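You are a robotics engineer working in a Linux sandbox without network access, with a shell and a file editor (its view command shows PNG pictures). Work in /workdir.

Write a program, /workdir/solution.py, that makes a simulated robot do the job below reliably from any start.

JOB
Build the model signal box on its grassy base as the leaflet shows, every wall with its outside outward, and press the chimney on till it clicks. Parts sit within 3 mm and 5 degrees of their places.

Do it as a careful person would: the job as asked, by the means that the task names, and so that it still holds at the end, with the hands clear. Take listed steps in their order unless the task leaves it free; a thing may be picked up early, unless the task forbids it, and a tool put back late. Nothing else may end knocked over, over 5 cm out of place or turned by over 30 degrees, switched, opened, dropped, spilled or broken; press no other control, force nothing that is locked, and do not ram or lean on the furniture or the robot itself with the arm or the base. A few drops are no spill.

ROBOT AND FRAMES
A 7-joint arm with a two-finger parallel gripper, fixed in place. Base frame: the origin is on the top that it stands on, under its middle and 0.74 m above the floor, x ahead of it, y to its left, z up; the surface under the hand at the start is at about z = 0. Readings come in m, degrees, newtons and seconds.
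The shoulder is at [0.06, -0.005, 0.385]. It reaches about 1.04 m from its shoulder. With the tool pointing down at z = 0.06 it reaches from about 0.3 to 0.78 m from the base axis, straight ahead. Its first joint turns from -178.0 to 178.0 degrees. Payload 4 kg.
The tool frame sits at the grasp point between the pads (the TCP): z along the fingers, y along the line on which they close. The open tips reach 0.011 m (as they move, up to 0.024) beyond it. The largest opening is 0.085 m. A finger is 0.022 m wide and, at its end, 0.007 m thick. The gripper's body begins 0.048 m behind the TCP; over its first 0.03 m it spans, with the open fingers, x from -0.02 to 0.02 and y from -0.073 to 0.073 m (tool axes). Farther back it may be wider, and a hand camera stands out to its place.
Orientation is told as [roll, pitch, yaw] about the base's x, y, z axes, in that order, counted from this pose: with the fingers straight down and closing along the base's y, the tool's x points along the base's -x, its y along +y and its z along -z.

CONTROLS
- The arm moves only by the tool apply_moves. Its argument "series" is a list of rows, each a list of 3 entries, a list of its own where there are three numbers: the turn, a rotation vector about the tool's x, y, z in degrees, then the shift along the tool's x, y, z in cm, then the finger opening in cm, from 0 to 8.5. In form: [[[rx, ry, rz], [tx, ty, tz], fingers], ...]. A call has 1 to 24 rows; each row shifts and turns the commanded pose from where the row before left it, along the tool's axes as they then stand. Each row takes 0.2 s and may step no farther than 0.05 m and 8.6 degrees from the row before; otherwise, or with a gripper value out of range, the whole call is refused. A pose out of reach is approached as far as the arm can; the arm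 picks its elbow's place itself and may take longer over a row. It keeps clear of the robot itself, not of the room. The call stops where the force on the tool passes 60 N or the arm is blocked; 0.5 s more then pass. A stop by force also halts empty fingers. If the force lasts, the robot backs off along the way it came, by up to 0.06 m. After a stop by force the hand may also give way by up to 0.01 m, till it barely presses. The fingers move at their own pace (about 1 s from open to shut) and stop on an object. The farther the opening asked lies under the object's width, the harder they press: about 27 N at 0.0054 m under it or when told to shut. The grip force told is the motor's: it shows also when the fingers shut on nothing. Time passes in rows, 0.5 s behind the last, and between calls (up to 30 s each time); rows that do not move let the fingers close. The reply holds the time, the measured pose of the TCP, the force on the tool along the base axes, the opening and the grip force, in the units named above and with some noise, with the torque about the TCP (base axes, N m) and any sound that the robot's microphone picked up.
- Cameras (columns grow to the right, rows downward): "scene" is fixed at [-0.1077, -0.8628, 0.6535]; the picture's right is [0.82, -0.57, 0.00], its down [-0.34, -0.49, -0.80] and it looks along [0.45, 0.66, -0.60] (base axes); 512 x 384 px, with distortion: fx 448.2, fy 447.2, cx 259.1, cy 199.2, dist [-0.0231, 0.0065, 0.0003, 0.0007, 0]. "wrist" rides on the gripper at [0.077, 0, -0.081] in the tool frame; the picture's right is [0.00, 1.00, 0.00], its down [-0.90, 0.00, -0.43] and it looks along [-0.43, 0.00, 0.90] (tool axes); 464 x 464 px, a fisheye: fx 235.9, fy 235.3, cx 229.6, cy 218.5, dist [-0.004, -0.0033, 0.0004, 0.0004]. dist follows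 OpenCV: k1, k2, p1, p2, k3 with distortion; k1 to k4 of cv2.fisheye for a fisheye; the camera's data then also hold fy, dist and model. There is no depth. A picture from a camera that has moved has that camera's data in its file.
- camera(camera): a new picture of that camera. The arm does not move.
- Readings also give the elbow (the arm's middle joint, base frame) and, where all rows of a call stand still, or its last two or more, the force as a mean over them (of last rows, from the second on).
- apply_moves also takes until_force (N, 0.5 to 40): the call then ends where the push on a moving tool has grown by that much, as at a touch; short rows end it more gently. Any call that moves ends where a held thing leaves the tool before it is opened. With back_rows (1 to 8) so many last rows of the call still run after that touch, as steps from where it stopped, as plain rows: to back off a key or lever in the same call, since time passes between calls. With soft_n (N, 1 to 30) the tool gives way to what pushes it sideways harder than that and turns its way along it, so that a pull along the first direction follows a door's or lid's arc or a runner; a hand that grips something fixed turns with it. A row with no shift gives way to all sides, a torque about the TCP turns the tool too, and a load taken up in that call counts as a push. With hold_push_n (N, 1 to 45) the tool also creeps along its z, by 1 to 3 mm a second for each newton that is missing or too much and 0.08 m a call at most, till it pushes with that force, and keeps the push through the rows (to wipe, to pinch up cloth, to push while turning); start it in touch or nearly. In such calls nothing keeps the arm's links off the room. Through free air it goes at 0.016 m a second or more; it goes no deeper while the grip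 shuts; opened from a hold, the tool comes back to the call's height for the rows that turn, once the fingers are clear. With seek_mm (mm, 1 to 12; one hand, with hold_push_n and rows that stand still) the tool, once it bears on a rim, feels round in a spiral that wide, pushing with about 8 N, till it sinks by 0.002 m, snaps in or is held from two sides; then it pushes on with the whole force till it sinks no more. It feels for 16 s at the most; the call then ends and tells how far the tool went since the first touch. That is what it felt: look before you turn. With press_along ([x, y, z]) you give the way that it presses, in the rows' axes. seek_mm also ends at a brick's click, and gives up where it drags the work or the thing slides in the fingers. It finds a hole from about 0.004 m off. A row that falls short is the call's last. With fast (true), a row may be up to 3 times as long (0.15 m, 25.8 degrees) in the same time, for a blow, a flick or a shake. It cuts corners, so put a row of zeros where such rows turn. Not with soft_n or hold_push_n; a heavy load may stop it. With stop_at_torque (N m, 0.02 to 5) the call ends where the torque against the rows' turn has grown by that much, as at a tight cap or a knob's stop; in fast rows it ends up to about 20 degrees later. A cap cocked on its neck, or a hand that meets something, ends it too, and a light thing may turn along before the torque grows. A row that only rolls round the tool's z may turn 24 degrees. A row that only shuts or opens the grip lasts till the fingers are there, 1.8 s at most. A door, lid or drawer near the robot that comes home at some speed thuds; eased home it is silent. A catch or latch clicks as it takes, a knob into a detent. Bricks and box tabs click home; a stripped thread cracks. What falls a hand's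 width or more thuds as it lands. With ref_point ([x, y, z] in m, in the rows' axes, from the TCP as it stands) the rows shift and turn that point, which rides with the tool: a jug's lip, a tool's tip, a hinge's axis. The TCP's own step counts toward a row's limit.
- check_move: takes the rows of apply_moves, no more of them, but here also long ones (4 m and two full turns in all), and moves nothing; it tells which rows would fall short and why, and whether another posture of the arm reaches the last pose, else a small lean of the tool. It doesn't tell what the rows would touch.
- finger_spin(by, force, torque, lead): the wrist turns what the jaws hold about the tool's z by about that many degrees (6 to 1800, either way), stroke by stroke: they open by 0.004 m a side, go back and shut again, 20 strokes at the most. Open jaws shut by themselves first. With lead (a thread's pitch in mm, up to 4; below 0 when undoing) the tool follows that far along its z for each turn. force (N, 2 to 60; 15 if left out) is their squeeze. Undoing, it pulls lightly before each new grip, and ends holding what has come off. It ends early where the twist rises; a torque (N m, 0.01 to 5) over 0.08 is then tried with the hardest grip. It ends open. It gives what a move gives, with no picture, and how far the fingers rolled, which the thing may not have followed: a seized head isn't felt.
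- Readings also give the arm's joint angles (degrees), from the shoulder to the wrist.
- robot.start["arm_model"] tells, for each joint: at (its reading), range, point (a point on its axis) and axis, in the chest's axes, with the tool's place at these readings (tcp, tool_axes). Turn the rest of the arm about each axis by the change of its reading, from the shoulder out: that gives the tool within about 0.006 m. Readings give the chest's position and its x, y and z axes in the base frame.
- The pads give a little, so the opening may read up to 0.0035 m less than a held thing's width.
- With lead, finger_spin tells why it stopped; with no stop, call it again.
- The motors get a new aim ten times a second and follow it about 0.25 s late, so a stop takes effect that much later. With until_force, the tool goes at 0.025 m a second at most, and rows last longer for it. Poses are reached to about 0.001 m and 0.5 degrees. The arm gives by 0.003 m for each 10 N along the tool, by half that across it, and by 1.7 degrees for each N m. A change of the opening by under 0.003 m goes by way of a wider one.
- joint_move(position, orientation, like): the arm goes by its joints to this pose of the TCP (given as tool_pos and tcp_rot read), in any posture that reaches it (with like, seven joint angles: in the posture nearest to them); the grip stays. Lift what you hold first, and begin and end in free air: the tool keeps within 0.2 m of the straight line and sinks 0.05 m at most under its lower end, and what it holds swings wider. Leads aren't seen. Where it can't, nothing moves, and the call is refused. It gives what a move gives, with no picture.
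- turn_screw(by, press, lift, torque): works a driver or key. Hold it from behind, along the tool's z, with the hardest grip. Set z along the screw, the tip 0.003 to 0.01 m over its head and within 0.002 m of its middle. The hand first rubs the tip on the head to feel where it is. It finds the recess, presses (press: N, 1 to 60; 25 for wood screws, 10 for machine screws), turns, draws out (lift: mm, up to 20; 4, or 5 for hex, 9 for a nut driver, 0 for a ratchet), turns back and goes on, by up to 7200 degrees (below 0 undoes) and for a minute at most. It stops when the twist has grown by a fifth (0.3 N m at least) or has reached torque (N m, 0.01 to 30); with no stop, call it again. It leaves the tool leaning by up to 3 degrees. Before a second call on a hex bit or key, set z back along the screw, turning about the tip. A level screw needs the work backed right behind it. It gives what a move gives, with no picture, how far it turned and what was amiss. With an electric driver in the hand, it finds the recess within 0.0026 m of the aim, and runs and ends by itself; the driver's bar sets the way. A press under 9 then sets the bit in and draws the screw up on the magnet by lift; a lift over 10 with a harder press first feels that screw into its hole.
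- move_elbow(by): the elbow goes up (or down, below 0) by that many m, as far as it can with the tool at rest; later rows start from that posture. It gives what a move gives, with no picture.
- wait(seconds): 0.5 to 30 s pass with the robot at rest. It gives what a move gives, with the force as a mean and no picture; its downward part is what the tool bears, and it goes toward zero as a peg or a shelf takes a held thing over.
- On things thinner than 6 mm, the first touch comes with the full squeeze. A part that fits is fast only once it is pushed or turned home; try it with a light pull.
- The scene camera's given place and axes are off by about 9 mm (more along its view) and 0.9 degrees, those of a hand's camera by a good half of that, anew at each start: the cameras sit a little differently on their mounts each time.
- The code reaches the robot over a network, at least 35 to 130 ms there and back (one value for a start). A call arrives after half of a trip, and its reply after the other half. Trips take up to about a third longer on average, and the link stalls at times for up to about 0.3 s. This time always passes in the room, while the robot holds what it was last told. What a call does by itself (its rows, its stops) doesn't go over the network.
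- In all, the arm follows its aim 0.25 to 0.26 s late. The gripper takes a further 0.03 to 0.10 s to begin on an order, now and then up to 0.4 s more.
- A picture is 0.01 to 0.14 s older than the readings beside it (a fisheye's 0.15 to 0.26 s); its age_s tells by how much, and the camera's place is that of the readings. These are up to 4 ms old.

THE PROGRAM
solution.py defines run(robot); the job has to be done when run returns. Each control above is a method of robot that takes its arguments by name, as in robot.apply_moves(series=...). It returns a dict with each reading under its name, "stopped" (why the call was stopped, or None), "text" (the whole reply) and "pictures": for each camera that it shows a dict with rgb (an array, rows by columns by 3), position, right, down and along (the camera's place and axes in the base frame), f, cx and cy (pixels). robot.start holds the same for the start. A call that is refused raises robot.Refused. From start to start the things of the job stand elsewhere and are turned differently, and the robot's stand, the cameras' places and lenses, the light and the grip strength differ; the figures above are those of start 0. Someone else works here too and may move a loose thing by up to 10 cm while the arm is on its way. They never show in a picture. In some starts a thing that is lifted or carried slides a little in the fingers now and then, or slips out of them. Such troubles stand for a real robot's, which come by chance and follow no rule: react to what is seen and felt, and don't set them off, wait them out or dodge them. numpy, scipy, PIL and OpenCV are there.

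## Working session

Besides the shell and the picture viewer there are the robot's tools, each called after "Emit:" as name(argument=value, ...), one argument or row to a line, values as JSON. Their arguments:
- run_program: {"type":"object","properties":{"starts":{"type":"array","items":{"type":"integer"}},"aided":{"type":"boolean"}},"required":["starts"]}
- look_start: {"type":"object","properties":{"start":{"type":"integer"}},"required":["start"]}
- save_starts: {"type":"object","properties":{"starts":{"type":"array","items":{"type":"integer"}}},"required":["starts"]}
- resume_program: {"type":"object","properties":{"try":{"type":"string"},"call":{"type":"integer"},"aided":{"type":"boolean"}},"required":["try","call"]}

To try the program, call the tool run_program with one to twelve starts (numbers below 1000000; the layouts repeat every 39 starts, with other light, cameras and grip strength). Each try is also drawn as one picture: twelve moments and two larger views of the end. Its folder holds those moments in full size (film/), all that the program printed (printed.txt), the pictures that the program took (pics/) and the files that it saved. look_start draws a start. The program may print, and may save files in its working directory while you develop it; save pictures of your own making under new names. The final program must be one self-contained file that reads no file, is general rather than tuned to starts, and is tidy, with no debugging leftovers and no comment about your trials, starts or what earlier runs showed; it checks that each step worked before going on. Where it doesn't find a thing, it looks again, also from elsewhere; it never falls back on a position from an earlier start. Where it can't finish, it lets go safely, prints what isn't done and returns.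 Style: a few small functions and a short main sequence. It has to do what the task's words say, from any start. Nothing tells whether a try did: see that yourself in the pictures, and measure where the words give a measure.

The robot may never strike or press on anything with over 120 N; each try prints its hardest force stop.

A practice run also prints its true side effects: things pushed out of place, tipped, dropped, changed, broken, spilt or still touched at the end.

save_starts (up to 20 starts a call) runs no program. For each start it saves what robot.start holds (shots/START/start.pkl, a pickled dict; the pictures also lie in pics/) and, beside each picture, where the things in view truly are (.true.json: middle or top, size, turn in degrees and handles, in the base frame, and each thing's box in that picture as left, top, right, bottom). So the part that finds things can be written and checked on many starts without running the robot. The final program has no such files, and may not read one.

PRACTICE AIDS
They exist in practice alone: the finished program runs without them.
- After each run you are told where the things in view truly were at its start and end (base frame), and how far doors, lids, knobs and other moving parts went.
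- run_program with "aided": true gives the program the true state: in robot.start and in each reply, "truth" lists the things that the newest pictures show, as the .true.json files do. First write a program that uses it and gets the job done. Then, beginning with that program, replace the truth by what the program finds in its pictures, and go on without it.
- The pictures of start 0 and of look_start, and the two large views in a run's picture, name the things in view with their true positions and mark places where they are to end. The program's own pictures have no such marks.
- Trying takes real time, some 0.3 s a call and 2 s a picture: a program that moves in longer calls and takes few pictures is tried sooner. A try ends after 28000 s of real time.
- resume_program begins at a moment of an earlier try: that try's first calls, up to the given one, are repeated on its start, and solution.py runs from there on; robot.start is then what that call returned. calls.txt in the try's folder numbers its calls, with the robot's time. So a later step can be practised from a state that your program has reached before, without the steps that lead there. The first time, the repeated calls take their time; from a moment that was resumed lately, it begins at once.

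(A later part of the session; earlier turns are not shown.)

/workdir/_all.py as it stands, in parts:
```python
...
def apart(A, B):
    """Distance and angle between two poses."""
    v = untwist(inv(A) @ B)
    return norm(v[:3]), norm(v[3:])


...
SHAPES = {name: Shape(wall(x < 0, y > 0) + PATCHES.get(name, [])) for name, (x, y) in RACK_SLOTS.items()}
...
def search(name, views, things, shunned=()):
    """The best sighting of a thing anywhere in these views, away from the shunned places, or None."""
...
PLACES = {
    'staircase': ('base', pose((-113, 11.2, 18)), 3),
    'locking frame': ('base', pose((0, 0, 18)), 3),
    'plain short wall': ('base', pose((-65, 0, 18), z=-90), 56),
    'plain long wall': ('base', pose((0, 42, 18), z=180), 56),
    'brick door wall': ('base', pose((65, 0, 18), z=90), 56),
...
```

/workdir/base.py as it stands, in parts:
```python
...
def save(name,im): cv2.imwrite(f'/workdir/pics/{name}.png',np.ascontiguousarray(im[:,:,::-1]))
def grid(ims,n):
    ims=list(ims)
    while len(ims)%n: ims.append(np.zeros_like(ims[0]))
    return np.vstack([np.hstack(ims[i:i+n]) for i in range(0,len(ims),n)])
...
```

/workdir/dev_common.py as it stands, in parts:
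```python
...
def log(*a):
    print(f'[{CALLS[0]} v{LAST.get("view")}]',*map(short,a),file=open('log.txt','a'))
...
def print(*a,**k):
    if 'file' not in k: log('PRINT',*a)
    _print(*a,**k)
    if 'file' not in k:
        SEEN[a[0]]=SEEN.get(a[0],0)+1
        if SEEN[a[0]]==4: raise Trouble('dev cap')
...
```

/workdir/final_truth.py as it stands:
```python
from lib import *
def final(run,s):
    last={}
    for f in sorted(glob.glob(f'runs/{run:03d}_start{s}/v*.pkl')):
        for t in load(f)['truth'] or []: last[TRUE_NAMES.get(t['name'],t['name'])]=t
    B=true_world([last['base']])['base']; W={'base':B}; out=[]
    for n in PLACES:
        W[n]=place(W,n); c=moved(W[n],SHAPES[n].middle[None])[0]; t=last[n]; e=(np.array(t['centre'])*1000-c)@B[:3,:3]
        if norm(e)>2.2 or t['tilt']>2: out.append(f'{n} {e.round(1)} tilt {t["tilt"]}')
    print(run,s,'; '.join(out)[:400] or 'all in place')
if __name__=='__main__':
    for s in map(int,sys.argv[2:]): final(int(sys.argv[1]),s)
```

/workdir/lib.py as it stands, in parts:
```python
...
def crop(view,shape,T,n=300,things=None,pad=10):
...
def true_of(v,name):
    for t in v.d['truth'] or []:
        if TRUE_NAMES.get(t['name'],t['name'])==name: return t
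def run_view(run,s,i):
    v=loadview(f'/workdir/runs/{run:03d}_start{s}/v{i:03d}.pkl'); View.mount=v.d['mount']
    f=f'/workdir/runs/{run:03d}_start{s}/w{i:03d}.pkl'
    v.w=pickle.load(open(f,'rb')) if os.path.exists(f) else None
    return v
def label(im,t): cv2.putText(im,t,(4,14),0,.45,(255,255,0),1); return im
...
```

Emit:
run_program(
  starts=[1,17,34,35,36,13,15,16,22,23,28,30],
  aided=true,
)

```text
start 1: the program ran to its end; ended at 1093 s after 646 calls; force stops 0; side effects: none; picture: runs/025_start1/film.png
truly, at the start (base frame, m): grassy kit base middle [0.301, 0.074, 0.04], turned -88.0 degrees; windowed long brick wall middle [0.305, 0.421, 0.034], turned -87.0 degrees; plain long brick wall middle [0.357, 0.423, 0.034], turned -87.0 degrees; plain short brick wall middle [0.312, 0.285, 0.034], turned -87.0 degrees; brick door wall middle [0.364, 0.287, 0.034], turned -87.0 degrees; long glazed wall middle [0.201, 0.416, 0.031], turned -87.0 degrees; long boarded wall middle [0.253, 0.418, 0.031], turned -87.0 degrees; boarded door wall middle [0.208, 0.28, 0.031], turned -87.0 degrees; short glazed wall middle [0.26, 0.282, 0.031], turned -87.0 degrees; locking frame middle [0.407, -0.201, 0.019], turned -164.0 degrees; cabin floor middle [0.252, -0.17, 0.041], turned -90.0 degrees; lever frame middle [0.176, -0.373, 0.017], turned -87.0 degrees; round stove middle [0.382, -0.319, 0.024], turned -112.0 degrees; slate roof middle [0.07, -0.233, 0.024], turned 90.0 degrees; brick staircase middle [0.141, -0.104, 0.037], turned -38.0 degrees; brick chimney middle [0.413, -0.005, 0.018], turned 102.0 degrees
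truly, at the end (base frame, m): grassy kit base middle [0.301, 0.074, 0.04], turned -88.0 degrees; windowed long brick wall middle [0.26, 0.036, 0.046], turned -88.0 degrees; brick door wall middle [0.305, -0.027, 0.046], turned 2.0 degrees; long glazed wall middle [0.261, 0.036, 0.105], turned -88.0 degrees; short glazed wall middle [0.305, -0.028, 0.105], turned 2.0 degrees; cabin floor middle [0.303, 0.037, 0.102], turned -88.0 degrees; slate roof middle [0.302, 0.037, 0.148], turned -88.0 degrees; brick chimney middle [0.335, -0.004, 0.167], turned -178.0 degrees; signal box leaflet middle [0.57, 0.08, 0.133], turned -90.0 degrees; fittings board middle [0.3, -0.215, 0.007], turned -90.0 degrees

start 17: the program ran to its end; ended at 1074 s after 657 calls; force stops 0; side effects: none; picture: runs/025_start17/film.png
truly, at the start (base frame, m): grassy kit base middle [0.295, 0.08, 0.04], turned -90.0 degrees; windowed long brick wall middle [0.311, 0.436, 0.034], turned -90.0 degrees; plain long brick wall middle [0.363, 0.436, 0.034], turned -90.0 degrees; plain short brick wall middle [0.311, 0.3, 0.034], turned -90.0 degrees; brick door wall middle [0.363, 0.3, 0.034], turned -90.0 degrees; long glazed wall middle [0.207, 0.436, 0.031], turned -90.0 degrees; long boarded wall middle [0.259, 0.436, 0.031], turned -90.0 degrees; boarded door wall middle [0.207, 0.3, 0.031], turned -90.0 degrees; short glazed wall middle [0.259, 0.3, 0.031], turned -90.0 degrees; locking frame middle [0.164, -0.227, 0.019], turned 47.0 degrees; cabin floor middle [0.306, -0.175, 0.04], turned -34.0 degrees; lever frame middle [0.137, -0.097, 0.019], turned 30.0 degrees; round stove middle [0.423, -0.078, 0.018], turned -70.0 degrees; slate roof middle [0.534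, -0.293, 0.024], turned 89.0 degrees; brick staircase middle [0.413, 0.006, 0.031], turned 85.0 degrees; brick chimney middle [0.359, -0.41, 0.018], turned -140.0 degrees
truly, at the end (base frame, m): grassy kit base middle [0.295, 0.08, 0.04], turned -90.0 degrees; windowed long brick wall middle [0.253, 0.044, 0.046], turned -90.0 degrees; plain long brick wall middle [0.337, 0.044, 0.046], turned 90.0 degrees; plain short brick wall middle [0.295, 0.109, 0.046], turned -180.0 degrees; long glazed wall middle [0.253, 0.044, 0.105], turned -90.0 degrees; boarded door wall middle [0.295, 0.109, 0.105], turned 180.0 degrees; cabin floor middle [0.295, 0.044, 0.102], turned -90.0 degrees; slate roof middle [0.295, 0.043, 0.148], turned -90.0 degrees; brick staircase middle [0.307, 0.157, 0.049], turned -90.0 degrees; brick chimney middle [0.327, 0.001, 0.167], turned -90.0 degrees; signal box leaflet middle [0.57, 0.08, 0.133], turned -90.0 degrees; fittings board middle [0.288, -0.226, 0.007], turned -94.0 degrees

start 34: the program ran to its end; ended at 1165 s after 709 calls; force stops 0; side effects: none; picture: runs/025_start34/film.png
truly, at the start (base frame, m): grassy kit base middle [0.295, -0.18, 0.04], turned -92.0 degrees; windowed long brick wall middle [0.311, 0.186, 0.034], turned -90.0 degrees; plain long brick wall middle [0.363, 0.186, 0.034], turned -90.0 degrees; plain short brick wall middle [0.311, 0.05, 0.034], turned -90.0 degrees; brick door wall middle [0.363, 0.05, 0.034], turned -90.0 degrees; long glazed wall middle [0.207, 0.186, 0.031], turned -90.0 degrees; long boarded wall middle [0.259, 0.186, 0.031], turned -90.0 degrees; boarded door wall middle [0.207, 0.05, 0.031], turned -90.0 degrees; short glazed wall middle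 [0.259, 0.05, 0.031], turned -90.0 degrees; locking frame middle [0.269, -0.616, 0.009], turned 8.0 degrees; cabin floor middle [0.252, -0.42, 0.041], turned -90.0 degrees; lever frame middle [0.066, -0.45, 0.014], turned -2.0 degrees; round stove middle [0.17, -0.517, 0.024], turned 107.0 degrees; slate roof middle [0.41, -0.467, 0.03], turned -171.0 degrees; brick staircase middle [0.068, -0.286, 0.031], turned -9.0 degrees; brick chimney middle [0.422, -0.233, 0.018], turned -78.0 degrees
truly, at the end (base frame, m): grassy kit base middle [0.216, -0.186, 0.04], turned -97.0 degrees; windowed long brick wall middle [0.169, -0.217, 0.046], turned -97.0 degrees; plain long brick wall middle [0.253, -0.228, 0.046], turned 83.0 degrees; brick door wall middle [0.202, -0.286, 0.046], turned -8.0 degrees; short glazed wall middle [0.202, -0.287, 0.105], turned -7.0 degrees; cabin floor middle [0.211, -0.222, 0.102], turned -97.0 degrees; slate roof middle [0.211, -0.222, 0.148], turned -97.0 degrees; brick staircase middle [0.237, -0.111, 0.049], turned -98.0 degrees; brick chimney middle [0.237, -0.268, 0.167], turned -7.0 degrees; fittings board middle [0.3, -0.465, 0.007], turned -90.0 degrees; signal box leaflet middle [0.57, -0.17, 0.133], turned -90.0 degrees
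base: the views of it disagree

start 35: the program ran to its end; ended at 980 s after 561 calls; force stops 0; side effects: none; picture: runs/025_start35/film.png
truly, at the start (base frame, m): grassy kit base middle [0.295, -0.17, 0.04], turned -90.0 degrees; windowed long brick wall middle [0.311, 0.186, 0.034], turned -90.0 degrees; plain long brick wall middle [0.363, 0.186, 0.034], turned -90.0 degrees; plain short brick wall middle [0.311, 0.05, 0.034], turned -90.0 degrees; brick door wall middle [0.363, 0.05, 0.034], turned -90.0 degrees; long glazed wall middle [0.207, 0.186, 0.031], turned -90.0 degrees; long boarded wall middle [0.259, 0.186, 0.031], turned -90.0 degrees; boarded door wall middle [0.207, 0.05, 0.031], turned -90.0 degrees; short glazed wall middle [0.259, 0.05, 0.031], turned -90.0 degrees; locking frame middle [0.135, -0.377, 0.018], turned -136.0 degrees; cabin floor middle [0.08, -0.542, 0.031], turned 114.0 degrees; lever frame middle [0.364, -0.58, 0.02], turned 15.0 degrees; round stove middle [0.483, -0.525, 0.018], turned 91.0 degrees; slate roof middle [0.393, -0.425, 0.03], turned -90.0 degrees; brick staircase middle [0.274, -0.666, 0.031], turned 169.0 degrees; brick chimney middle [0.433, -0.256, 0.018], turned 55.0 degrees
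truly, at the end (base frame, m): grassy kit base middle [0.295, -0.17, 0.04], turned -90.0 degrees; windowed long brick wall middle [0.253, -0.205, 0.046], turned -90.0 degrees; plain long brick wall middle [0.337, -0.206, 0.046], turned 90.0 degrees; brick door wall middle [0.295, -0.271, 0.046], turned 0.0 degrees; long glazed wall middle [0.253, -0.206, 0.105], turned -90.0 degrees; short glazed wall middle [0.295, -0.271, 0.105], turned 0.0 degrees; cabin floor middle [0.295, -0.206, 0.102], turned -90.0 degrees; slate roof middle [0.295, -0.205, 0.148], turned -90.0 degrees; brick staircase middle [0.307, -0.093, 0.049], turned -90.0 degrees; brick chimney middle [0.328, -0.247, 0.167], turned 90.0 degrees; signal box leaflet middle [0.57, -0.17, 0.133], turned -90.0 degrees; fittings board middle [0.3, -0.465, 0.007], turned -90.0 degrees

start 36: the program ran to its end; ended at 1145 s after 680 calls; force stops 0; side effects: none; picture: runs/025_start36/film.png
truly, at the start (base frame, m): grassy kit base middle [0.295, -0.07, 0.04], turned -90.0 degrees; windowed long brick wall middle [0.297, 0.278, 0.034], turned -85.0 degrees; plain long brick wall middle [0.349, 0.283, 0.034], turned -85.0 degrees; plain short brick wall middle [0.31, 0.142, 0.034], turned -85.0 degrees; brick door wall middle [0.362, 0.147, 0.034], turned -85.0 degrees; long glazed wall middle [0.194, 0.268, 0.031], turned -85.0 degrees; long boarded wall middle [0.245, 0.273, 0.031], turned -85.0 degrees; boarded door wall middle [0.207, 0.132, 0.031], turned -85.0 degrees; short glazed wall middle [0.258, 0.137, 0.031], turned -85.0 degrees; locking frame middle [0.372, -0.338, 0.019], turned -98.0 degrees; cabin floor middle [0.252, -0.32, 0.041], turned -90.0 degrees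; lever frame middle [0.078, -0.364, 0.014], turned -149.0 degrees; round stove middle [0.439, -0.154, 0.018], turned -20.0 degrees; slate roof middle [0.498, -0.398, 0.028], turned -150.0 degrees; brick staircase middle [0.395, -0.218, 0.035], turned -87.0 degrees; brick chimney middle [0.086, -0.232, 0.018], turned 127.0 degrees
truly, at the end (base frame, m): grassy kit base middle [0.295, -0.07, 0.04], turned -90.0 degrees; windowed long brick wall middle [0.253, -0.105, 0.046], turned -90.0 degrees; brick door wall middle [0.295, -0.171, 0.046], turned 0.0 degrees; short glazed wall middle [0.295, -0.17, 0.105], turned 0.0 degrees; cabin floor middle [0.295, -0.105, 0.102], turned -90.0 degrees; slate roof middle [0.295, -0.106, 0.148], turned -91.0 degrees; brick chimney middle [0.326, -0.148, 0.167], turned 90.0 degrees; signal box leaflet middle [0.57, -0.07, 0.133], turned -90.0 degrees; fittings board middle [0.3, -0.365, 0.007], turned -90.0 degrees
long glazed wall: it has slipped

start 13: the program ran to its end; ended at 985 s after 573 calls; force stops 0; side effects: none; picture: runs/025_start13/film.png
truly, at the start (base frame, m): grassy kit base middle [0.304, -0.125, 0.04], turned -94.0 degrees; windowed long brick wall middle [0.311, 0.236, 0.034], turned -90.0 degrees; plain long brick wall middle [0.363, 0.236, 0.034], turned -90.0 degrees; plain short brick wall middle [0.311, 0.1, 0.034], turned -90.0 degrees; brick door wall middle [0.363, 0.1, 0.034], turned -90.0 degrees; long glazed wall middle [0.207, 0.236, 0.031], turned -90.0 degrees; long boarded wall middle [0.259, 0.236, 0.031], turned -90.0 degrees; boarded door wall middle [0.207, 0.1, 0.031], turned -90.0 degrees; short glazed wall middle [0.259, 0.1, 0.031], turned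 -90.0 degrees; locking frame middle [0.164, -0.362, 0.019], turned -94.0 degrees; cabin floor middle [0.252, -0.37, 0.041], turned -90.0 degrees; lever frame middle [0.075, -0.439, 0.014], turned 165.0 degrees; round stove middle [0.272, -0.499, 0.024], turned -65.0 degrees; slate roof middle [0.393, -0.375, 0.03], turned -90.0 degrees; brick staircase middle [0.071, -0.51, 0.031], turned -18.0 degrees; brick chimney middle [0.142, -0.222, 0.018], turned 97.0 degrees
truly, at the end (base frame, m): grassy kit base middle [0.304, -0.125, 0.04], turned -94.0 degrees; windowed long brick wall middle [0.26, -0.157, 0.046], turned -94.0 degrees; brick door wall middle [0.297, -0.225, 0.046], turned -4.0 degrees; long glazed wall middle [0.26, -0.156, 0.105], turned -94.0 degrees; short glazed wall middle [0.298, -0.225, 0.105], turned -4.0 degrees; cabin floor middle [0.302, -0.16, 0.102], turned -94.0 degrees; round stove middle [0.317, -0.199, 0.098], turned -46.0 degrees; slate roof middle [0.303, -0.16, 0.148], turned -95.0 degrees; brick chimney middle [0.332, -0.205, 0.167], turned 85.0 degrees; signal box leaflet middle [0.57, -0.12, 0.133], turned -90.0 degrees; fittings board middle [0.3, -0.415, 0.007], turned -90.0 degrees

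start 15: the program ran to its end; ended at 1651 s after 969 calls; force stops 0; side effects: none; picture: runs/025_start15/film.png
truly, at the start (base frame, m): grassy kit base middle [0.313, 0.068, 0.04], turned -94.0 degrees; windowed long brick wall middle [0.311, 0.436, 0.034], turned -90.0 degrees; plain long brick wall middle [0.363, 0.436, 0.034], turned -90.0 degrees; plain short brick wall middle [0.311, 0.3, 0.034], turned -90.0 degrees; brick door wall middle [0.363, 0.3, 0.034], turned -90.0 degrees; long glazed wall middle [0.207, 0.436, 0.031], turned -90.0 degrees; long boarded wall middle [0.259, 0.436, 0.031], turned -90.0 degrees; boarded door wall middle [0.207, 0.3, 0.031], turned -90.0 degrees; short glazed wall middle [0.259, 0.3, 0.031], turned -90.0 degrees; locking frame middle [0.124, -0.29, 0.016], turned 121.0 degrees; cabin floor middle [0.273, -0.179, 0.041], turned -95.0 degrees; lever frame middle [0.229, -0.348, 0.019], turned -45.0 degrees; round stove middle [0.397, -0.337, 0.024], turned -24.0 degrees; slate roof middle [0.504, -0.229, 0.024], turned -91.0 degrees; brick staircase middle [0.382, -0.193, 0.037], turned -156.0 degrees; brick chimney middle [0.446, -0.072, 0.018], turned -89.0 degrees
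truly, at the end (base frame, m): grassy kit base middle [0.313, 0.068, 0.04], turned -94.0 degrees; windowed long brick wall middle [0.277, 0.433, 0.015], turned -88.0 degrees; plain long brick wall middle [0.352, 0.028, 0.046], turned 86.0 degrees; plain short brick wall middle [0.316, 0.097, 0.046], turned 176.0 degrees; brick door wall middle [0.306, -0.033, 0.046], turned -5.0 degrees; long glazed wall middle [0.194, 0.434, 0.03], turned -88.0 degrees; long boarded wall middle [0.274, 0.437, 0.02], turned -88.0 degrees; boarded door wall middle [0.199, 0.297, 0.03], turned -88.0 degrees; short glazed wall middle [0.241, 0.299, 0.03], turned -88.0 degrees; locking frame middle [0.311, 0.031, 0.031], turned -95.0 degrees; cabin floor middle [0.273, -0.179, 0.041], turned -95.0 degrees; lever frame middle [0.229, -0.348, 0.019], turned -45.0 degrees; round stove middle [0.397, -0.337, 0.024], turned -24.0 degrees; slate roof middle [0.504, -0.229, 0.024], turned -91.0 degrees; brick staircase middle [0.331, 0.143, 0.049], turned -95.0 degrees; brick chimney middle [0.446, -0.072, 0.018], turned -89.0 degrees
windowed wall: it has slipped
windowed wall: the fingers met something
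windowed wall: the fingers met something
windowed wall: the fingers missed it
windowed wall: it is nowhere to be seen
windowed wall: it is nowhere to be seen
windowed wall: it is nowhere to be seen
windowed wall: it is nowhere to be seen
Stopped: dev cap
Not in place: windowed wall, floor, stove, lever frame, boarded door wall, long boarded wall, short glazed wall, long glazed wall, roof, chimney

start 16: the program ran to its end; ended at 1377 s after 880 calls; force stops 0; side effects: none; picture: runs/025_start16/film.png
truly, at the start (base frame, m): grassy kit base middle [0.317, -0.107, 0.04], turned -84.0 degrees; windowed long brick wall middle [0.311, 0.236, 0.034], turned -90.0 degrees; plain long brick wall middle [0.363, 0.236, 0.034], turned -90.0 degrees; plain short brick wall middle [0.311, 0.1, 0.034], turned -90.0 degrees; brick door wall middle [0.363, 0.1, 0.034], turned -90.0 degrees; long glazed wall middle [0.207, 0.236, 0.031], turned -90.0 degrees; long boarded wall middle [0.259, 0.236, 0.031], turned -90.0 degrees; boarded door wall middle [0.207, 0.1, 0.031], turned -90.0 degrees; short glazed wall middle [0.259, 0.1, 0.031], turned -90.0 degrees; locking frame middle [0.132, -0.453, 0.015], turned -88.0 degrees; cabin floor middle [0.162, -0.328, 0.036], turned 1.0 degrees; lever frame middle [0.311, -0.652, 0.014], turned 58.0 degrees; round stove middle [0.502, -0.414, 0.018], turned 25.0 degrees; slate roof middle [0.393, -0.375, 0.03], turned -90.0 degrees; brick staircase middle [0.23, -0.561, 0.034], turned -25.0 degrees; brick chimney middle [0.531, -0.452, 0.018], turned -51.0 degrees
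truly, at the end (base frame, m): grassy kit base middle [0.317, -0.107, 0.04], turned -84.0 degrees; windowed long brick wall middle [0.279, -0.146, 0.046], turned -84.0 degrees; plain long brick wall middle [0.362, -0.138, 0.046], turned 96.0 degrees; brick door wall middle [0.328, -0.208, 0.046], turned 6.0 degrees; long glazed wall middle [0.279, -0.146, 0.105], turned -84.0 degrees; short glazed wall middle [0.327, -0.208, 0.105], turned 6.0 degrees; cabin floor middle [0.321, -0.142, 0.102], turned -84.0 degrees; slate roof middle [0.322, -0.143, 0.148], turned -84.0 degrees; brick staircase middle [0.321, -0.03, 0.049], turned -84.0 degrees; brick chimney middle [0.358, -0.182, 0.167], turned 5.0 degrees; signal box leaflet middle [0.568, -0.128, 0.133], turned -90.0 degrees; fittings board middle [0.3, -0.415, 0.007], turned -90.0 degrees
staircase: it is not where it was
plain short wall: it does not go in
plain long wall: it has slipped

start 22: the program ran to its end; ended at 818 s after 527 calls; force stops 0; side effects: none; picture: runs/025_start22/film.png
truly, at the start (base frame, m): grassy kit base middle [0.297, -0.083, 0.04], turned -86.0 degrees; windowed long brick wall middle [0.301, 0.266, 0.034], turned -87.0 degrees; plain long brick wall middle [0.352, 0.269, 0.034], turned -87.0 degrees; plain short brick wall middle [0.308, 0.13, 0.034], turned -87.0 degrees; brick door wall middle [0.36, 0.133, 0.034], turned -87.0 degrees; long glazed wall middle [0.197, 0.261, 0.031], turned -87.0 degrees; long boarded wall middle [0.249, 0.263, 0.031], turned -87.0 degrees; boarded door wall middle [0.204, 0.125, 0.031], turned -87.0 degrees; short glazed wall middle [0.256, 0.128, 0.031], turned -87.0 degrees; locking frame middle [0.151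, -0.244, 0.019], turned -92.0 degrees; cabin floor middle [0.265, -0.415, 0.038], turned 66.0 degrees; lever frame middle [0.307, -0.573, 0.014], turned 64.0 degrees; round stove middle [0.432, -0.481, 0.024], turned 77.0 degrees; slate roof middle [0.469, -0.364, 0.029], turned -175.0 degrees; brick staircase middle [0.072, -0.508, 0.031], turned -24.0 degrees; brick chimney middle [0.574, -0.495, 0.018], turned -48.0 degrees
truly, at the end (base frame, m): grassy kit base middle [0.297, -0.082, 0.04], turned -86.0 degrees; windowed long brick wall middle [0.256, -0.121, 0.046], turned -86.0 degrees; plain long brick wall middle [0.34, -0.116, 0.046], turned 94.0 degrees; plain short brick wall middle [0.295, -0.053, 0.046], turned -176.0 degrees; brick door wall middle [0.303, -0.183, 0.046], turned 4.0 degrees; long glazed wall middle [0.197, 0.261, 0.031], turned -87.0 degrees; long boarded wall middle [0.249, 0.263, 0.031], turned -87.0 degrees; boarded door wall middle [0.204, 0.125, 0.031], turned -87.0 degrees; short glazed wall middle [0.256, 0.128, 0.031], turned -87.0 degrees; cabin floor middle [0.299, -0.118, 0.102], turned -87.0 degrees; lever frame middle [0.332, 0.296, 0.029], turned 177.0 degrees; round stove middle [0.319, -0.155, 0.098], turned 89.0 degrees; slate roof middle [0.469, -0.364, 0.029], turned -175.0 degrees; brick staircase middle [0.303, -0.005, 0.049], turned -86.0 degrees; brick chimney middle [0.574, -0.495, 0.018], turned -48.0 degrees; slotted wall board middle [0.278, 0.209, 0.008], turned -87.0 degrees
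lever frame: it does not go in
lever frame: the hand cannot take it there
lever frame: the hand cannot take it there
lever frame: the hand cannot take it there
lever frame: the hand cannot take it there
Stopped: dev cap
Not in place: lever frame, boarded door wall, long boarded wall, short glazed wall, long glazed wall, roof, chimney

start 23: the program ran to its end; ended at 1137 s after 662 calls; force stops 0; side effects: none; picture: runs/025_start23/film.png
truly, at the start (base frame, m): grassy kit base middle [0.302, -0.16, 0.04], turned -86.0 degrees; windowed long brick wall middle [0.311, 0.186, 0.034], turned -90.0 degrees; plain long brick wall middle [0.363, 0.186, 0.034], turned -90.0 degrees; plain short brick wall middle [0.311, 0.05, 0.034], turned -90.0 degrees; brick door wall middle [0.363, 0.05, 0.034], turned -90.0 degrees; long glazed wall middle [0.207, 0.186, 0.031], turned -90.0 degrees; long boarded wall middle [0.259, 0.186, 0.031], turned -90.0 degrees; boarded door wall middle [0.207, 0.05, 0.031], turned -90.0 degrees; short glazed wall middle [0.259, 0.05, 0.031], turned -90.0 degrees; locking frame middle [0.184, -0.594, 0.019], turned 75.0 degrees; cabin floor middle [0.237, -0.367, 0.041], turned -5.0 degrees; lever frame middle [0.504, -0.651, 0.014], turned 83.0 degrees; round stove middle [0.418, -0.266, 0.018], turned -61.0 degrees; slate roof middle [0.35, -0.652, 0.027], turned -88.0 degrees; brick staircase middle [0.071, -0.561, 0.031], turned 8.0 degrees; brick chimney middle [0.249, -0.496, 0.024], turned -9.0 degrees
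truly, at the end (base frame, m): grassy kit base middle [0.302, -0.16, 0.04], turned -86.0 degrees; windowed long brick wall middle [0.263, -0.198, 0.046], turned -86.0 degrees; brick door wall middle [0.309, -0.261, 0.046], turned 4.0 degrees; long glazed wall middle [0.262, -0.199, 0.105], turned -87.0 degrees; short glazed wall middle [0.308, -0.261, 0.105], turned 4.0 degrees; cabin floor middle [0.304, -0.196, 0.102], turned -86.0 degrees; slate roof middle [0.304, -0.196, 0.148], turned -87.0 degrees; brick staircase middle [0.309, -0.083, 0.049], turned -86.0 degrees; brick chimney middle [0.338, -0.236, 0.167], turned 93.0 degrees; signal box leaflet middle [0.57, -0.17, 0.133], turned -90.0 degrees; fittings board middle [0.3, -0.465, 0.007], turned -90.0 degrees

start 28: the program ran to its end; ended at 1131 s after 736 calls; force stops 0; side effects: none; picture: runs/025_start28/film.png
truly, at the start (base frame, m): grassy kit base middle [0.311, -0.119, 0.04], turned -91.0 degrees; windowed long brick wall middle [0.311, 0.236, 0.034], turned -90.0 degrees; plain long brick wall middle [0.363, 0.236, 0.034], turned -90.0 degrees; plain short brick wall middle [0.311, 0.1, 0.034], turned -90.0 degrees; brick door wall middle [0.363, 0.1, 0.034], turned -90.0 degrees; long glazed wall middle [0.207, 0.236, 0.031], turned -90.0 degrees; long boarded wall middle [0.259, 0.236, 0.031], turned -90.0 degrees; boarded door wall middle [0.207, 0.1, 0.031], turned -90.0 degrees; short glazed wall middle [0.259, 0.1, 0.031], turned -90.0 degrees; locking frame middle [0.079, -0.559, 0.013], turned 103.0 degrees; cabin floor middle [0.252, -0.37, 0.041], turned -90.0 degrees; lever frame middle [0.545, -0.535, 0.014], turned 92.0 degrees; round stove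 middle [0.186, -0.576, 0.018], turned -67.0 degrees; slate roof middle [0.378, -0.411, 0.03], turned -86.0 degrees; brick staircase middle [0.045, -0.349, 0.031], turned -6.0 degrees; brick chimney middle [0.435, -0.21, 0.018], turned -37.0 degrees
truly, at the end (base frame, m): grassy kit base middle [0.311, -0.119, 0.04], turned -91.0 degrees; windowed long brick wall middle [0.269, -0.155, 0.046], turned -91.0 degrees; plain long brick wall middle [0.352, -0.156, 0.046], turned 89.0 degrees; brick door wall middle [0.309, -0.22, 0.046], turned -1.0 degrees; long glazed wall middle [0.269, -0.154, 0.105], turned -91.0 degrees; short glazed wall middle [0.31, -0.22, 0.105], turned -1.0 degrees; cabin floor middle [0.311, -0.155, 0.102], turned -91.0 degrees; slate roof middle [0.31, -0.155, 0.148], turned -91.0 degrees; brick staircase middle [0.324, -0.043, 0.049], turned -91.0 degrees; brick chimney middle [0.341, -0.198, 0.167], turned 89.0 degrees; signal box leaflet middle [0.57, -0.12, 0.133], turned -90.0 degrees; fittings board middle [0.3, -0.415, 0.007], turned -90.0 degrees

start 30: the program ran to its end; ended at 2156 s after 1130 calls; force stops 0; side effects: none; picture: runs/025_start30/film.png
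truly, at the start (base frame, m): grassy kit base middle [0.311, -0.106, 0.04], turned -92.0 degrees; windowed long brick wall middle [0.311, 0.236, 0.034], turned -90.0 degrees; plain long brick wall middle [0.363, 0.236, 0.034], turned -90.0 degrees; plain short brick wall middle [0.311, 0.1, 0.034], turned -90.0 degrees; brick door wall middle [0.363, 0.1, 0.034], turned -90.0 degrees; long glazed wall middle [0.207, 0.236, 0.031], turned -90.0 degrees; long boarded wall middle [0.259, 0.236, 0.031], turned -90.0 degrees; boarded door wall middle [0.207, 0.1, 0.031], turned -90.0 degrees; short glazed wall middle [0.259, 0.1, 0.031], turned -90.0 degrees; locking frame middle [0.091, -0.366, 0.013], turned -76.0 degrees; cabin floor middle [0.247, -0.395, 0.041], turned 85.0 degrees; lever frame middle [0.239, -0.626, 0.014], turned -32.0 degrees; round stove middle [0.456, -0.558, 0.018], turned -118.0 degrees; slate roof middle [0.393, -0.375, 0.03], turned -90.0 degrees; brick staircase middle [0.031, -0.548, 0.031], turned -46.0 degrees; brick chimney middle [0.259, -0.559, 0.018], turned 65.0 degrees
truly, at the end (base frame, m): grassy kit base middle [0.311, -0.106, 0.04], turned -92.0 degrees; windowed long brick wall middle [0.268, -0.14, 0.046], turned -92.0 degrees; plain short brick wall middle [0.313, -0.077, 0.046], turned 178.0 degrees; long glazed wall middle [0.364, 0.1, 0.067], turned 17.0 degrees; long boarded wall middle [0.352, -0.144, 0.105], turned 88.0 degrees; boarded door wall middle [0.312, -0.077, 0.105], turned 178.0 degrees; short glazed wall middle [0.307, -0.207, 0.105], turned -2.0 degrees; cabin floor middle [0.31, -0.142, 0.102], turned -92.0 degrees; lever frame middle [0.29, -0.133, 0.094], turned -92.0 degrees; round stove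 middle [0.327, -0.181, 0.098], turned -102.0 degrees; slate roof middle [0.393, -0.375, 0.03], turned -90.0 degrees; brick staircase middle [0.326, -0.03, 0.049], turned -92.0 degrees
long glazed wall: it is nowhere to be seen
long glazed wall: it is nowhere to be seen
long glazed wall: it is nowhere to be seen
long glazed wall: it is nowhere to be seen
Stopped: dev cap
Not in place: long glazed wall, roof, chimney
```

```bash
cd /workdir; python final_truth.py 25 1 17 34 35 36 13 16 23 28; cat > lg.sh <<'E'
#!/bin/bash
# lg.sh RUN START FROMPATTERN [N]
sed -n "/$3/,\$p" runs/$1_start$2/log.txt | grep -v "slide \(leaf\|rack\|roof\|board\|lock\|lever\|chim\|stove\|stair\)\|recover ->\|press ->\|PRINT" | sed -e 's/  */ /g' -e 's/\(\.[0-9]\)[0-9]/\1/g' | awk '/ lower -> /{printf "%s ", $NF; next} {print}' | cut -c1-175 | head -${4:-30}
E
chmod +x lg.sh; ./lg.sh 025 22 "build_in lever" 22; echo; ./lg.sh 025 30 "build_in long glazed" 26; python slides.py 25 22 30 | cut -c1-150 | tail -12
```

```text
25 1 all in place
25 17 all in place
25 34 all in place
25 35 all in place
25 36 all in place
25 13 all in place
25 16 all in place
25 23 all in place
25 28 all in place
[339 v43] ===== 8 build_in lever frame time 573.5 cpu 121
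[343 v44] settle lever frame -> S(c3.4 e0.6 [ 307.1 -572.6 0. -0. 0. 64.1])
[343 v44] plan lever frame 0 -> Move(grasp [ 2.5 0. 27.1 -0. -174. -0. ] w13.8 o25.8 r25.8 lean 6/6 goal [ 279.1 -111.5 80.0 -0.0 0.0 -86.6])
[347 v45] judged -> S(c3.4 e0.6 [ 307.2 -572.6 0. -0. 0. 64.2 ])
[361 v45] pick lever frame -> None
[365 v46] slide floor -> ([ 299.3 -118.2 74.0 -0.0 0.0 -86.5], 0.6)
2.0 3.0 1.8 2.0 1.8 1.9 1.8 1.9 2.0 1.8 2.7 1.9 [475 v46] put lever frame True TROUBLE it does not go in
[477 v46] redirected lever frame TROUBLE the hand cannot take it there
[477 v46] recover TROUBLE the hand cannot take it there
[479 v46] redirected lever frame TROUBLE the hand cannot take it there
[479 v46] recover TROUBLE the hand cannot take it there
[500 v52] slide base -> ([ 298.8 -118.5 0. 0. 0. -86.4], 0.7)
[500 v52] redirected lever frame TROUBLE the hand cannot take it there
[500 v52] recover TROUBLE the hand cannot take it there
[520 v58] slide base -> ([ 298.8 -118.9 0. 0. 0. -86.4], 0.8)
[520 v58] redirected lever frame TROUBLE the hand cannot take it there
[520 v58] recover TROUBLE the hand cannot take it there
[526 v58] ===== end time 818.1 cpu 126

[489 v60] ===== 12 build_in long glazed wall time 792.6 cpu 156
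[494 v61] settle_wall long glazed wall -> S(c1.6 e0.8 [207.3 236.2 5.9 0.6 -0.5 -89.9])
[494 v61] oriented long glazed wall -> [ 206.7 236.2 55.9 -126.9 126.8 -0.8]
[494 v61] plan long glazed wall 0 -> None
[494 v61] plan long glazed wall 1 -> Move(grasp [-10.3 0. 10.8 64.5 0. 168.0] w5.0 o17.0 r17.0 lean 42/48 goal [362.9 125.2 67. 69.2 69.3 -69.2])
[498 v62] settle_wall long glazed wall -> S(c1.8 e0.6 [ 206.8 236.2 55.8 -127.0 127.1 -0.4])
[503 v62] pick long glazed wall -> None
0.2 [524 v63] put long glazed wall False -> True
[532 v65] settle_wall long glazed wall -> S(c-0.0 e0.4 [363.6 125.2 67.0 68.4 69.8 -68.6 ])
[532 v65] search long glazed wall -> S(c0.9 e0.2 [405.6 56.7 40.6 36.0 159.3 54.9 ])
[551 v71] slide base -> ([ 308.8 -142.4 0. -0. -0. -92.4], 0.7)
[551 v71] search long glazed wall -> S(c0.1 e0.0 [ 324.5 1.5 2.9 0.9 -119.0 -134.9])
[559 v73] settle long glazed wall -> S(c0.0 e0.0 [ 301.6 23.4 2.6 -1.4 126.6 -126.6])
[577 v79] slide base -> ([ 309.2 -142.7 0. -0. -0. -92.5 ], 0.7)
[577 v79] search long glazed wall -> S(c0.2 e0.0 [ 393.1 -283.8 8.6 -0.2 127.1 -127.1])
[585 v81] settle long glazed wall -> S(c0.1 e0.0 [ 394.0 -285.0 8.6 -0.1 127.2 -127.2])
[585 v81] search long glazed wall -> S(c0.6 e0.1 [ 440.4 -128. 37.9 7.6 -155.7 80.4])
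[603 v87] slide base -> ([ 309.3 -142.4 0. -0. -0. -92.4], 0.7)
[603 v87] search long glazed wall -> S(c0.5 e0.6 [ 327.2 -150.8 21.0 -1.8 2.4 75.3])
[606 v88] settle_wall long glazed wall -> S(c0.0 e0.0 [ 321.1 -174.1 21.0 -1.8 2.4 75.3])
[610 v89] settle_wall long glazed wall -> S(c0.0 e0.0 [ 326.9 -151.8 21.0 -1.8 2.4 75.3])
[628 v95] slide base -> ([ 309.3 -142.3 0. -0. -0. -92.5], 0.6)
[628 v95] search long glazed wall -> None
[646 v101] slide base -> ([ 309.1 -142.8 0. -0. -0. -92.5], 0.7)
[646 v101] search long glazed wall -> S(c0.1 e0.6 [ 287.7 -149.5 18. -0. -0. 101.6])
[649 v102] settle_wall long glazed wall -> S(c0.0 e0.0 [ 287.9 -150.5 18. -0. -0. 101.6])
30 v32 windowed wall: in-hand error (part axes) [-0.5 -0.  -5.1] tilt 0 lean 6 t=387.1
30 v49 boarded door wall: in-hand error (part axes) [-0.4  0.3 -4.5] tilt 3 lean 24 t=624.7
30 v58 short glazed wall: in-hand error (part axes) [ 1.  0. -4.] tilt 0 lean 12 t=764.6
30 v63 long glazed wall: in-hand error (part axes) [-0.4  0.3 -0.1] tilt 90 lean 48 t=841.5
```

```bash
cd /workdir; ./lg.sh 025 15 "build_in windowed" 32; python - <<'E'
from lib import *
ims=[]
v=run_view(25,30,61); n='long glazed wall'; ims.append(label(crop(v,SHAPES[n],v.d['world'][n],400,[],pad=20),'30:61'))
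L=open('runs/025_start15/log.txt').read(); i0=int(re.search(r'v(\d+)\] ===== 5',L)[1])
for i in range(i0+1,i0+40):
    v=run_view(25,15,i); t=true_of(v,'windowed wall'); 
    if t and (i==i0+1 or (t['centre'],t['tilt'])!=last): print(i,[(k[:12],true_of(v,k)['centre'],true_of(v,k)['tilt']) for k in ('windowed wall','long boarded wall','long glazed wall') if true_of(v,k)])
    last=t and (t['centre'],t['tilt'])
for i in (i0+2,i0+9,i0+10,i0+11,i0+12):
    v=run_view(25,15,i); ims.append(label(crop(v,SHAPES['rack'],v.d['world']['rack'],400,[(SHAPES['windowed wall'],v.d['world']['windowed wall'])] if 'windowed wall' in v.d['world'] else [],pad=0),f'15:{i}'))
save('a',grid(ims,3))
E
```

```text
[228 v32] ===== 5 build_in windowed wall time 397.9 cpu 119
[232 v33] settle_wall windowed wall -> S(c3.1 e0.7 [310.9 435.9 6.0 0.5 -0.5 -89.6])
[232 v33] oriented windowed wall -> [310.9 435.9 6.0 0.5 -0.5 -89.6]
[232 v33] plan windowed wall 0 -> Move(grasp [ -1.5 0. 51.2 0. 162. 0. ] w5.0 o17.0 r17.0 lean 18/18 goal [268.5 35.3 18. -0. -0. -94.4])
[236 v34] settle_wall windowed wall -> S(c3.1 e0.7 [310.8 435.9 5.8 -0.0 0.0 -90.0])
[240 v34] pick windowed wall -> None
[242 v34] HEARD thud
[242 v34] STOPPED stopped in row 8: the held thing left the tool; the commanded pose is now the measured one
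[242 v34] put windowed wall True TROUBLE it has slipped
[262 v40] slide base -> ([310.7 32.0 0. -0. -0. -94.4], 0.7)
[262 v40] slide floor -> ([ 272.9 -178.8 12.2 0.1 0.5 -94.9], 0.7)
[269 v42] settle_wall windowed wall -> S(c-2.4 e0.1 [331.2 223.6 5.1 19.0 -19.2 -90.7])
[269 v42] search windowed wall -> S(c3.2 e0.7 [314.7 434.4 17.4 69.4 -69.0 -69.0])
[277 v44] settle windowed wall -> S(c3.7 e0.8 [314.7 434.3 17.9 69.4 -68.5 -69.9 ])
[277 v44] oriented windowed wall -> [314.7 434.3 17.9 69.4 -68.5 -69.9 ]
[277 v44] plan windowed wall 0 -> None
[277 v44] plan windowed wall 1 -> Move(grasp [-3.9 19.6 28. 87.7 23.5 23.5] w56.0 o68.0 r68.0 lean 29/60 goal [310.8 272.2 67. -69.2 69.3 69.2])
[282 v45] judged -> S(c3.6 e0.6 [314.5 434.4 17.4 65.0 -65.1 -71.9])
[284 v45] pick windowed wall TROUBLE the fingers met something
[304 v51] slide base -> ([310.0 32.0 0. -0. -0. -94.3], 0.7)
[304 v51] slide floor -> ([ 272.7 -178.1 12.2 0.1 0.5 -94.8], 0.7)
[312 v53] settle windowed wall -> S(c3.4 e0.7 [258.1 434.3 17.9 69.7 69.4 69.2])
[312 v53] oriented windowed wall -> [314.1 434.2 17.5 69.1 -68.8 -69.6]
[312 v53] plan windowed wall 0 -> None
[312 v53] plan windowed wall 1 -> Move(grasp [ -3.9 19.6 28. -29.5 110.4 -110.4 ] w56.0 o68.0 r68.0 lean 30/60 goal [362.8 272.2 67. -69.2 69.3 69.2])
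[316 v54] judged -> S(c3.5 e0.7 [314.0 434.3 17.8 69.0 -69.1 -69.4 ])
[323 v54] pick windowed wall TROUBLE the fingers met something
[344 v60] slide base -> ([310.3 31.8 0. -0. -0. -94.4], 0.7)
[344 v60] slide floor -> ([ 272.9 -178.4 12.2 0.1 0.5 -94.8], 0.7)
[352 v62] settle windowed wall -> S(c3.3 e0.8 [258.5 434.5 17.4 69.2 69.3 69.3])
[352 v62] oriented windowed wall -> [314.5 434.6 17.4 69.3 -69.2 -69.2]
[352 v62] plan windowed wall 0 -> None
33 [('windowed wal', [0.311, 0.436, 0.034], 0), ('long boarded', [0.259, 0.436, 0.031], 0), ('long glazed ', [0.207, 0.436, 0.031], 0)]
35 [('windowed wal', [0.289, 0.434, 0.018], 90), ('long boarded', [0.254, 0.436, 0.03], 14), ('long glazed ', [0.207, 0.436, 0.031], 0)]
46 [('windowed wal', [0.288, 0.434, 0.018], 90), ('long boarded', [0.253, 0.436, 0.03], 14), ('long glazed ', [0.206, 0.436, 0.031], 0)]
55 [('windowed wal', [0.289, 0.435, 0.018], 90), ('long boarded', [0.258, 0.438, 0.031], 2), ('long glazed ', [0.206, 0.436, 0.031], 0)]
64 [('windowed wal', [0.277, 0.433, 0.015], 104), ('long boarded', [0.274, 0.437, 0.02], 76), ('long glazed ', [0.194, 0.434, 0.03], 14)]
```

View /workdir/pics/a.png

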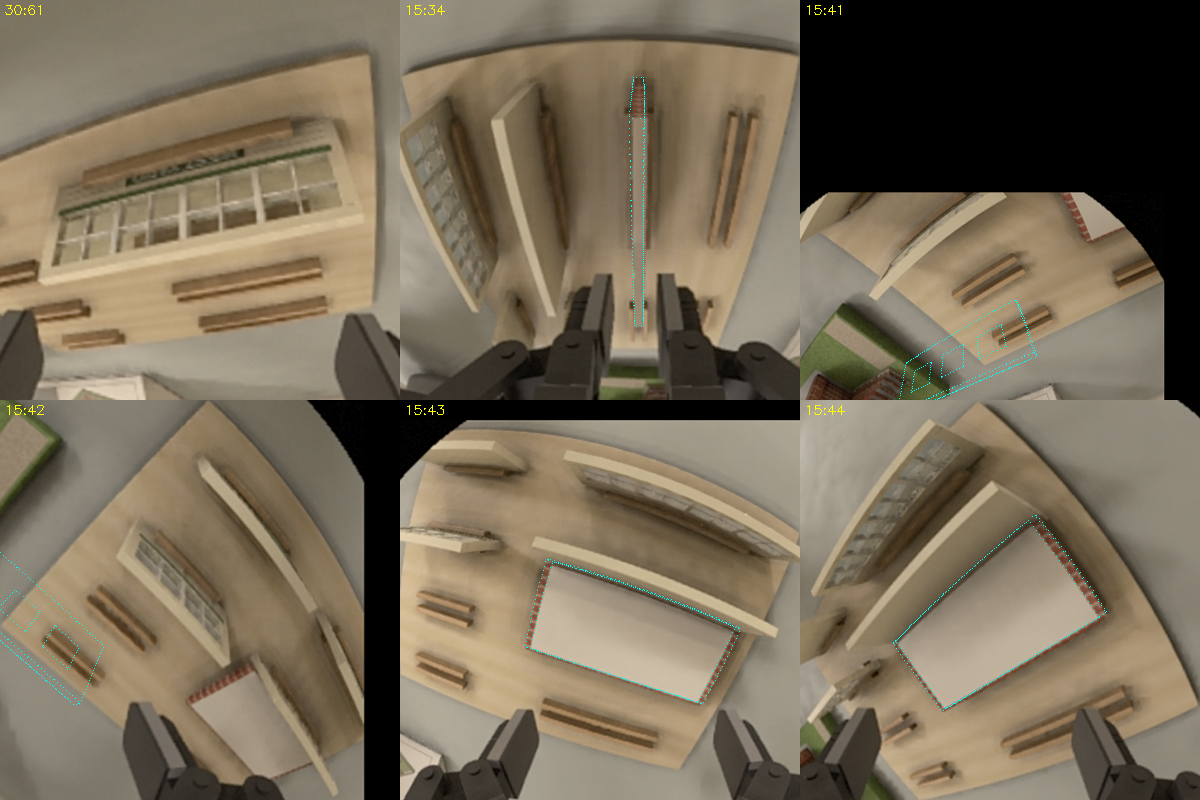

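```bash
cd /workdir && cat > drops.py <<'E'
from lib import *
for f in sorted(glob.glob('runs/0*_start*/log.txt')):
    run,s=map(int,re.search(r'(\d+)_start(\d+)',f).groups())
    if run in(22,23) or run<int(sys.argv[1]): continue
    for l in open(f):
        m=re.match(r'\[(\d+) v(\d+)\] STOPPED (.*held thing left)',l)
        if not m: continue
        i=int(m[2]); v=run_view(run,s,i); 
        try: v2=[run_view(run,s,k) for k in range(i+1,i+7)]
        except Exception: continue
        n=[k for k in PLACES if k in v.d['world'] and k not in v2[0].d['world'] or k in v.d['world'] and k in v2[0].d['world'] and apart(v.d['world'][k],v2[0].d['world'][k])[0]>1 or v.d['load'] and v.d['load'][0][0]==k]
        if not n: print(run,s,i,'?'); continue
        n=n[0]; a=true_of(v,n); b=next((true_of(u,n) for u in v2 if true_of(u,n)),None)
        rp=[x for x in open(f'runs/{run:03d}_start{s}/replies.txt') if x.startswith(m[1]+' ')][0]
        print(run,s,n,m[3][:18],'from',a and a['centre'],'to',b and (b['centre'],b['tilt']),'stop at',re.search(r'tool_pos: \[.*?\]',rp)[0][10:],re.search(r"\((\d+), ",rp)[1],'rows')
E
python drops.py 13; ./lg.sh 025 16 "build_in plain short" 30
```

```text
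14 12 locking frame stopped in row 12: from [0.072, -0.494, 0.013] to ([0.216, -0.392, 0.015], 90) stop at [0.2971, -0.2586, 0.1453] 17 rows
14 3 plain short wall stopped in row 8:  from [0.426, -0.135, 0.271] to ([0.45, -0.278, 0.013], 91) stop at [0.4222, -0.3682, 0.3202] 12 rows
16 18 33 ?
16 26 windowed wall stopped in row 12: from [0.313, 0.235, 0.034] to ([0.429, 0.18, 0.006], 93) stop at [0.4406, 0.1185, 0.1434] 23 rows
16 6 stove stopped in row 2:  from [0.448, -0.458, 0.308] to ([0.112, -0.419, 0.018], 0) stop at [0.1286, -0.4146, 0.3177] 2 rows
16 6 stove stopped in row 10: from [0.338, -0.536, 0.311] to ([0.237, -0.09, 0.008], 88) stop at [0.0413, -0.4197, 0.3199] 10 rows
16 7 27 ?
24 21 roof stopped in row 8:  from [0.393, -0.375, 0.03] to ([0.36, -0.383, 0.03], 0) stop at [0.3722, -0.3418, 0.1869] 24 rows
24 35 staircase stopped in row 3:  from [0.303, -0.093, 0.182] to ([0.47, 0.175, 0.011], 90) stop at [0.502, 0.1691, 0.1301] 3 rows
24 35 floor stopped in row 8:  from [0.08, -0.542, 0.031] to ([0.101, -0.534, 0.032], 3) stop at [0.1282, -0.4903, 0.1372] 22 rows
24 36 windowed wall stopped in row 2:  from [0.297, 0.278, 0.034] to ([0.298, 0.276, 0.034], 0) stop at [0.2985, 0.2578, 0.0961] 2 rows
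24 36 windowed wall stopped in row 2:  from [0.298, 0.276, 0.034] to ([0.296, 0.276, 0.034], 0) stop at [0.2985, 0.2722, 0.1104] 14 rows
24 36 boarded door wall stopped in row 8:  from [0.206, 0.132, 0.031] to ([0.168, 0.065, 0.007], 96) stop at [0.2737, 0.1042, 0.1512] 16 rows
25 15 windowed wall stopped in row 8:  from [0.311, 0.436, 0.034] to ([0.289, 0.434, 0.018], 90) stop at [0.3398, 0.2472, 0.1606] 14 rows
25 16 38 ?
25 36 61 ?
[167 v27] ===== 2 build_in plain short wall time 254.7 cpu 86
[171 v28] settle_wall plain short wall -> S(c2.9 e0.7 [310.6 100.4 5.9 0.6 -0.6 -90.3])
[171 v28] oriented plain short wall -> [310.6 100.4 5.9 0.6 -0.6 -90.3]
[171 v28] plan plain short wall 0 -> Move(grasp [ 15.4 0. 66.2 179.7 0. 9.4] w5.0 o17.0 r17.0 lean 6/6 goal [ 314.2 -78.3 18. -0. -0. -174.2])
[175 v29] settle_wall plain short wall -> S(c2.9 e0.7 [311.1 100.0 5.7 0.4 -0.4 -90.2 ])
[182 v29] pick plain short wall -> None
[186 v30] slide base -> ([ 320.9 -142.7 0. 0. 0. -84.2], 0.7)
55.6 55.5 55.6 55.7 55.6 55.6 55.7 57.9 55.6 55.7 55.8 [263 v30] put plain short wall True TROUBLE it does not go in
[265 v30] redirected plain short wall -> Move(grasp [ 14.9 -0. 65.9 179.7 0. 9.4] w5.0 o17.0 r17.0 lean 6/6 goal [310.9 100.0 6. -0. -0. -90.0])
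4.7 14.2 5.2 [309 v31] put plain short wall False -> False
[317 v33] settle_wall plain short wall -> S(c2.8 e0.7 [310.3 98.5 5.9 0.5 -0.5 -90.2])
[317 v33] oriented plain short wall -> [310.3 98.5 5.9 0.5 -0.5 -90.2]
[317 v33] plan plain short wall 0 -> Move(grasp [ 15.4 0. 66.2 0. 174. 0. ] w5.0 o17.0 r17.0 lean 6/6 goal [ 314.4 -78.0 18. -0. -0. -174.2])
[321 v34] settle_wall plain short wall -> S(c2.9 e0.7 [310.3 98.1 5.5 -0.1 0.1 -90.1])
[325 v34] pick plain short wall -> None
[329 v35] slide base -> ([ 321.0 -143.1 0. 0. 0. -84.1], 0.6)
-0.4 [345 v35] put plain short wall True -> True
[346 v36] fit_snugly plain short wall -> S(c3.2 e0.8 [ 314.4 -78.9 18.0 -0. 0.0 -174.5 ])
[346 v36] seated plain short wall -> True
[346 v36] ===== 3 build_in plain long wall time 498.2 cpu 104
[350 v37] settle_wall plain long wall -> S(c3.5 e0.8 [363.3 236.1 6.0 0.7 -0.7 -89.9])
[350 v37] oriented plain long wall -> [363.3 236.1 6.0 0.7 -0.7 -89.9]
[350 v37] plan plain long wall 0 -> Move(grasp [ -0. 0. 52.4 0. 180. 0. ] w5.0 o17.0 r17.0 lean 1/0 goal [ 362.8 -138.8 18. 0. 0. 95.8])
[354 v38] settle_wall plain long wall -> S(c3.6 e0.6 [363.4 236.0 5.8 0.5 -0.5 -89.9])
[358 v38] pick plain long wall TROUBLE it has slipped
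[359 v38] STOPPED stopped in row 1: the held thing left the tool; the commanded pose is now the measured one
[378 v44] slide base -> ([ 320.8 -143.0 0. 0. 0. -84.1], 0.7)
[378 v44] slide floor -> ([ 165.1 -328.3 7.7 -0.1 -6.4 0.6], 0.6)
[385 v46] settle_wall plain long wall -> S(c3.5 e0.8 [362.7 237.7 5.7 0.8 -0.9 -90.0])
[385 v46] oriented plain long wall -> [362.7 237.7 5.7 0.8 -0.9 -90.0]
```

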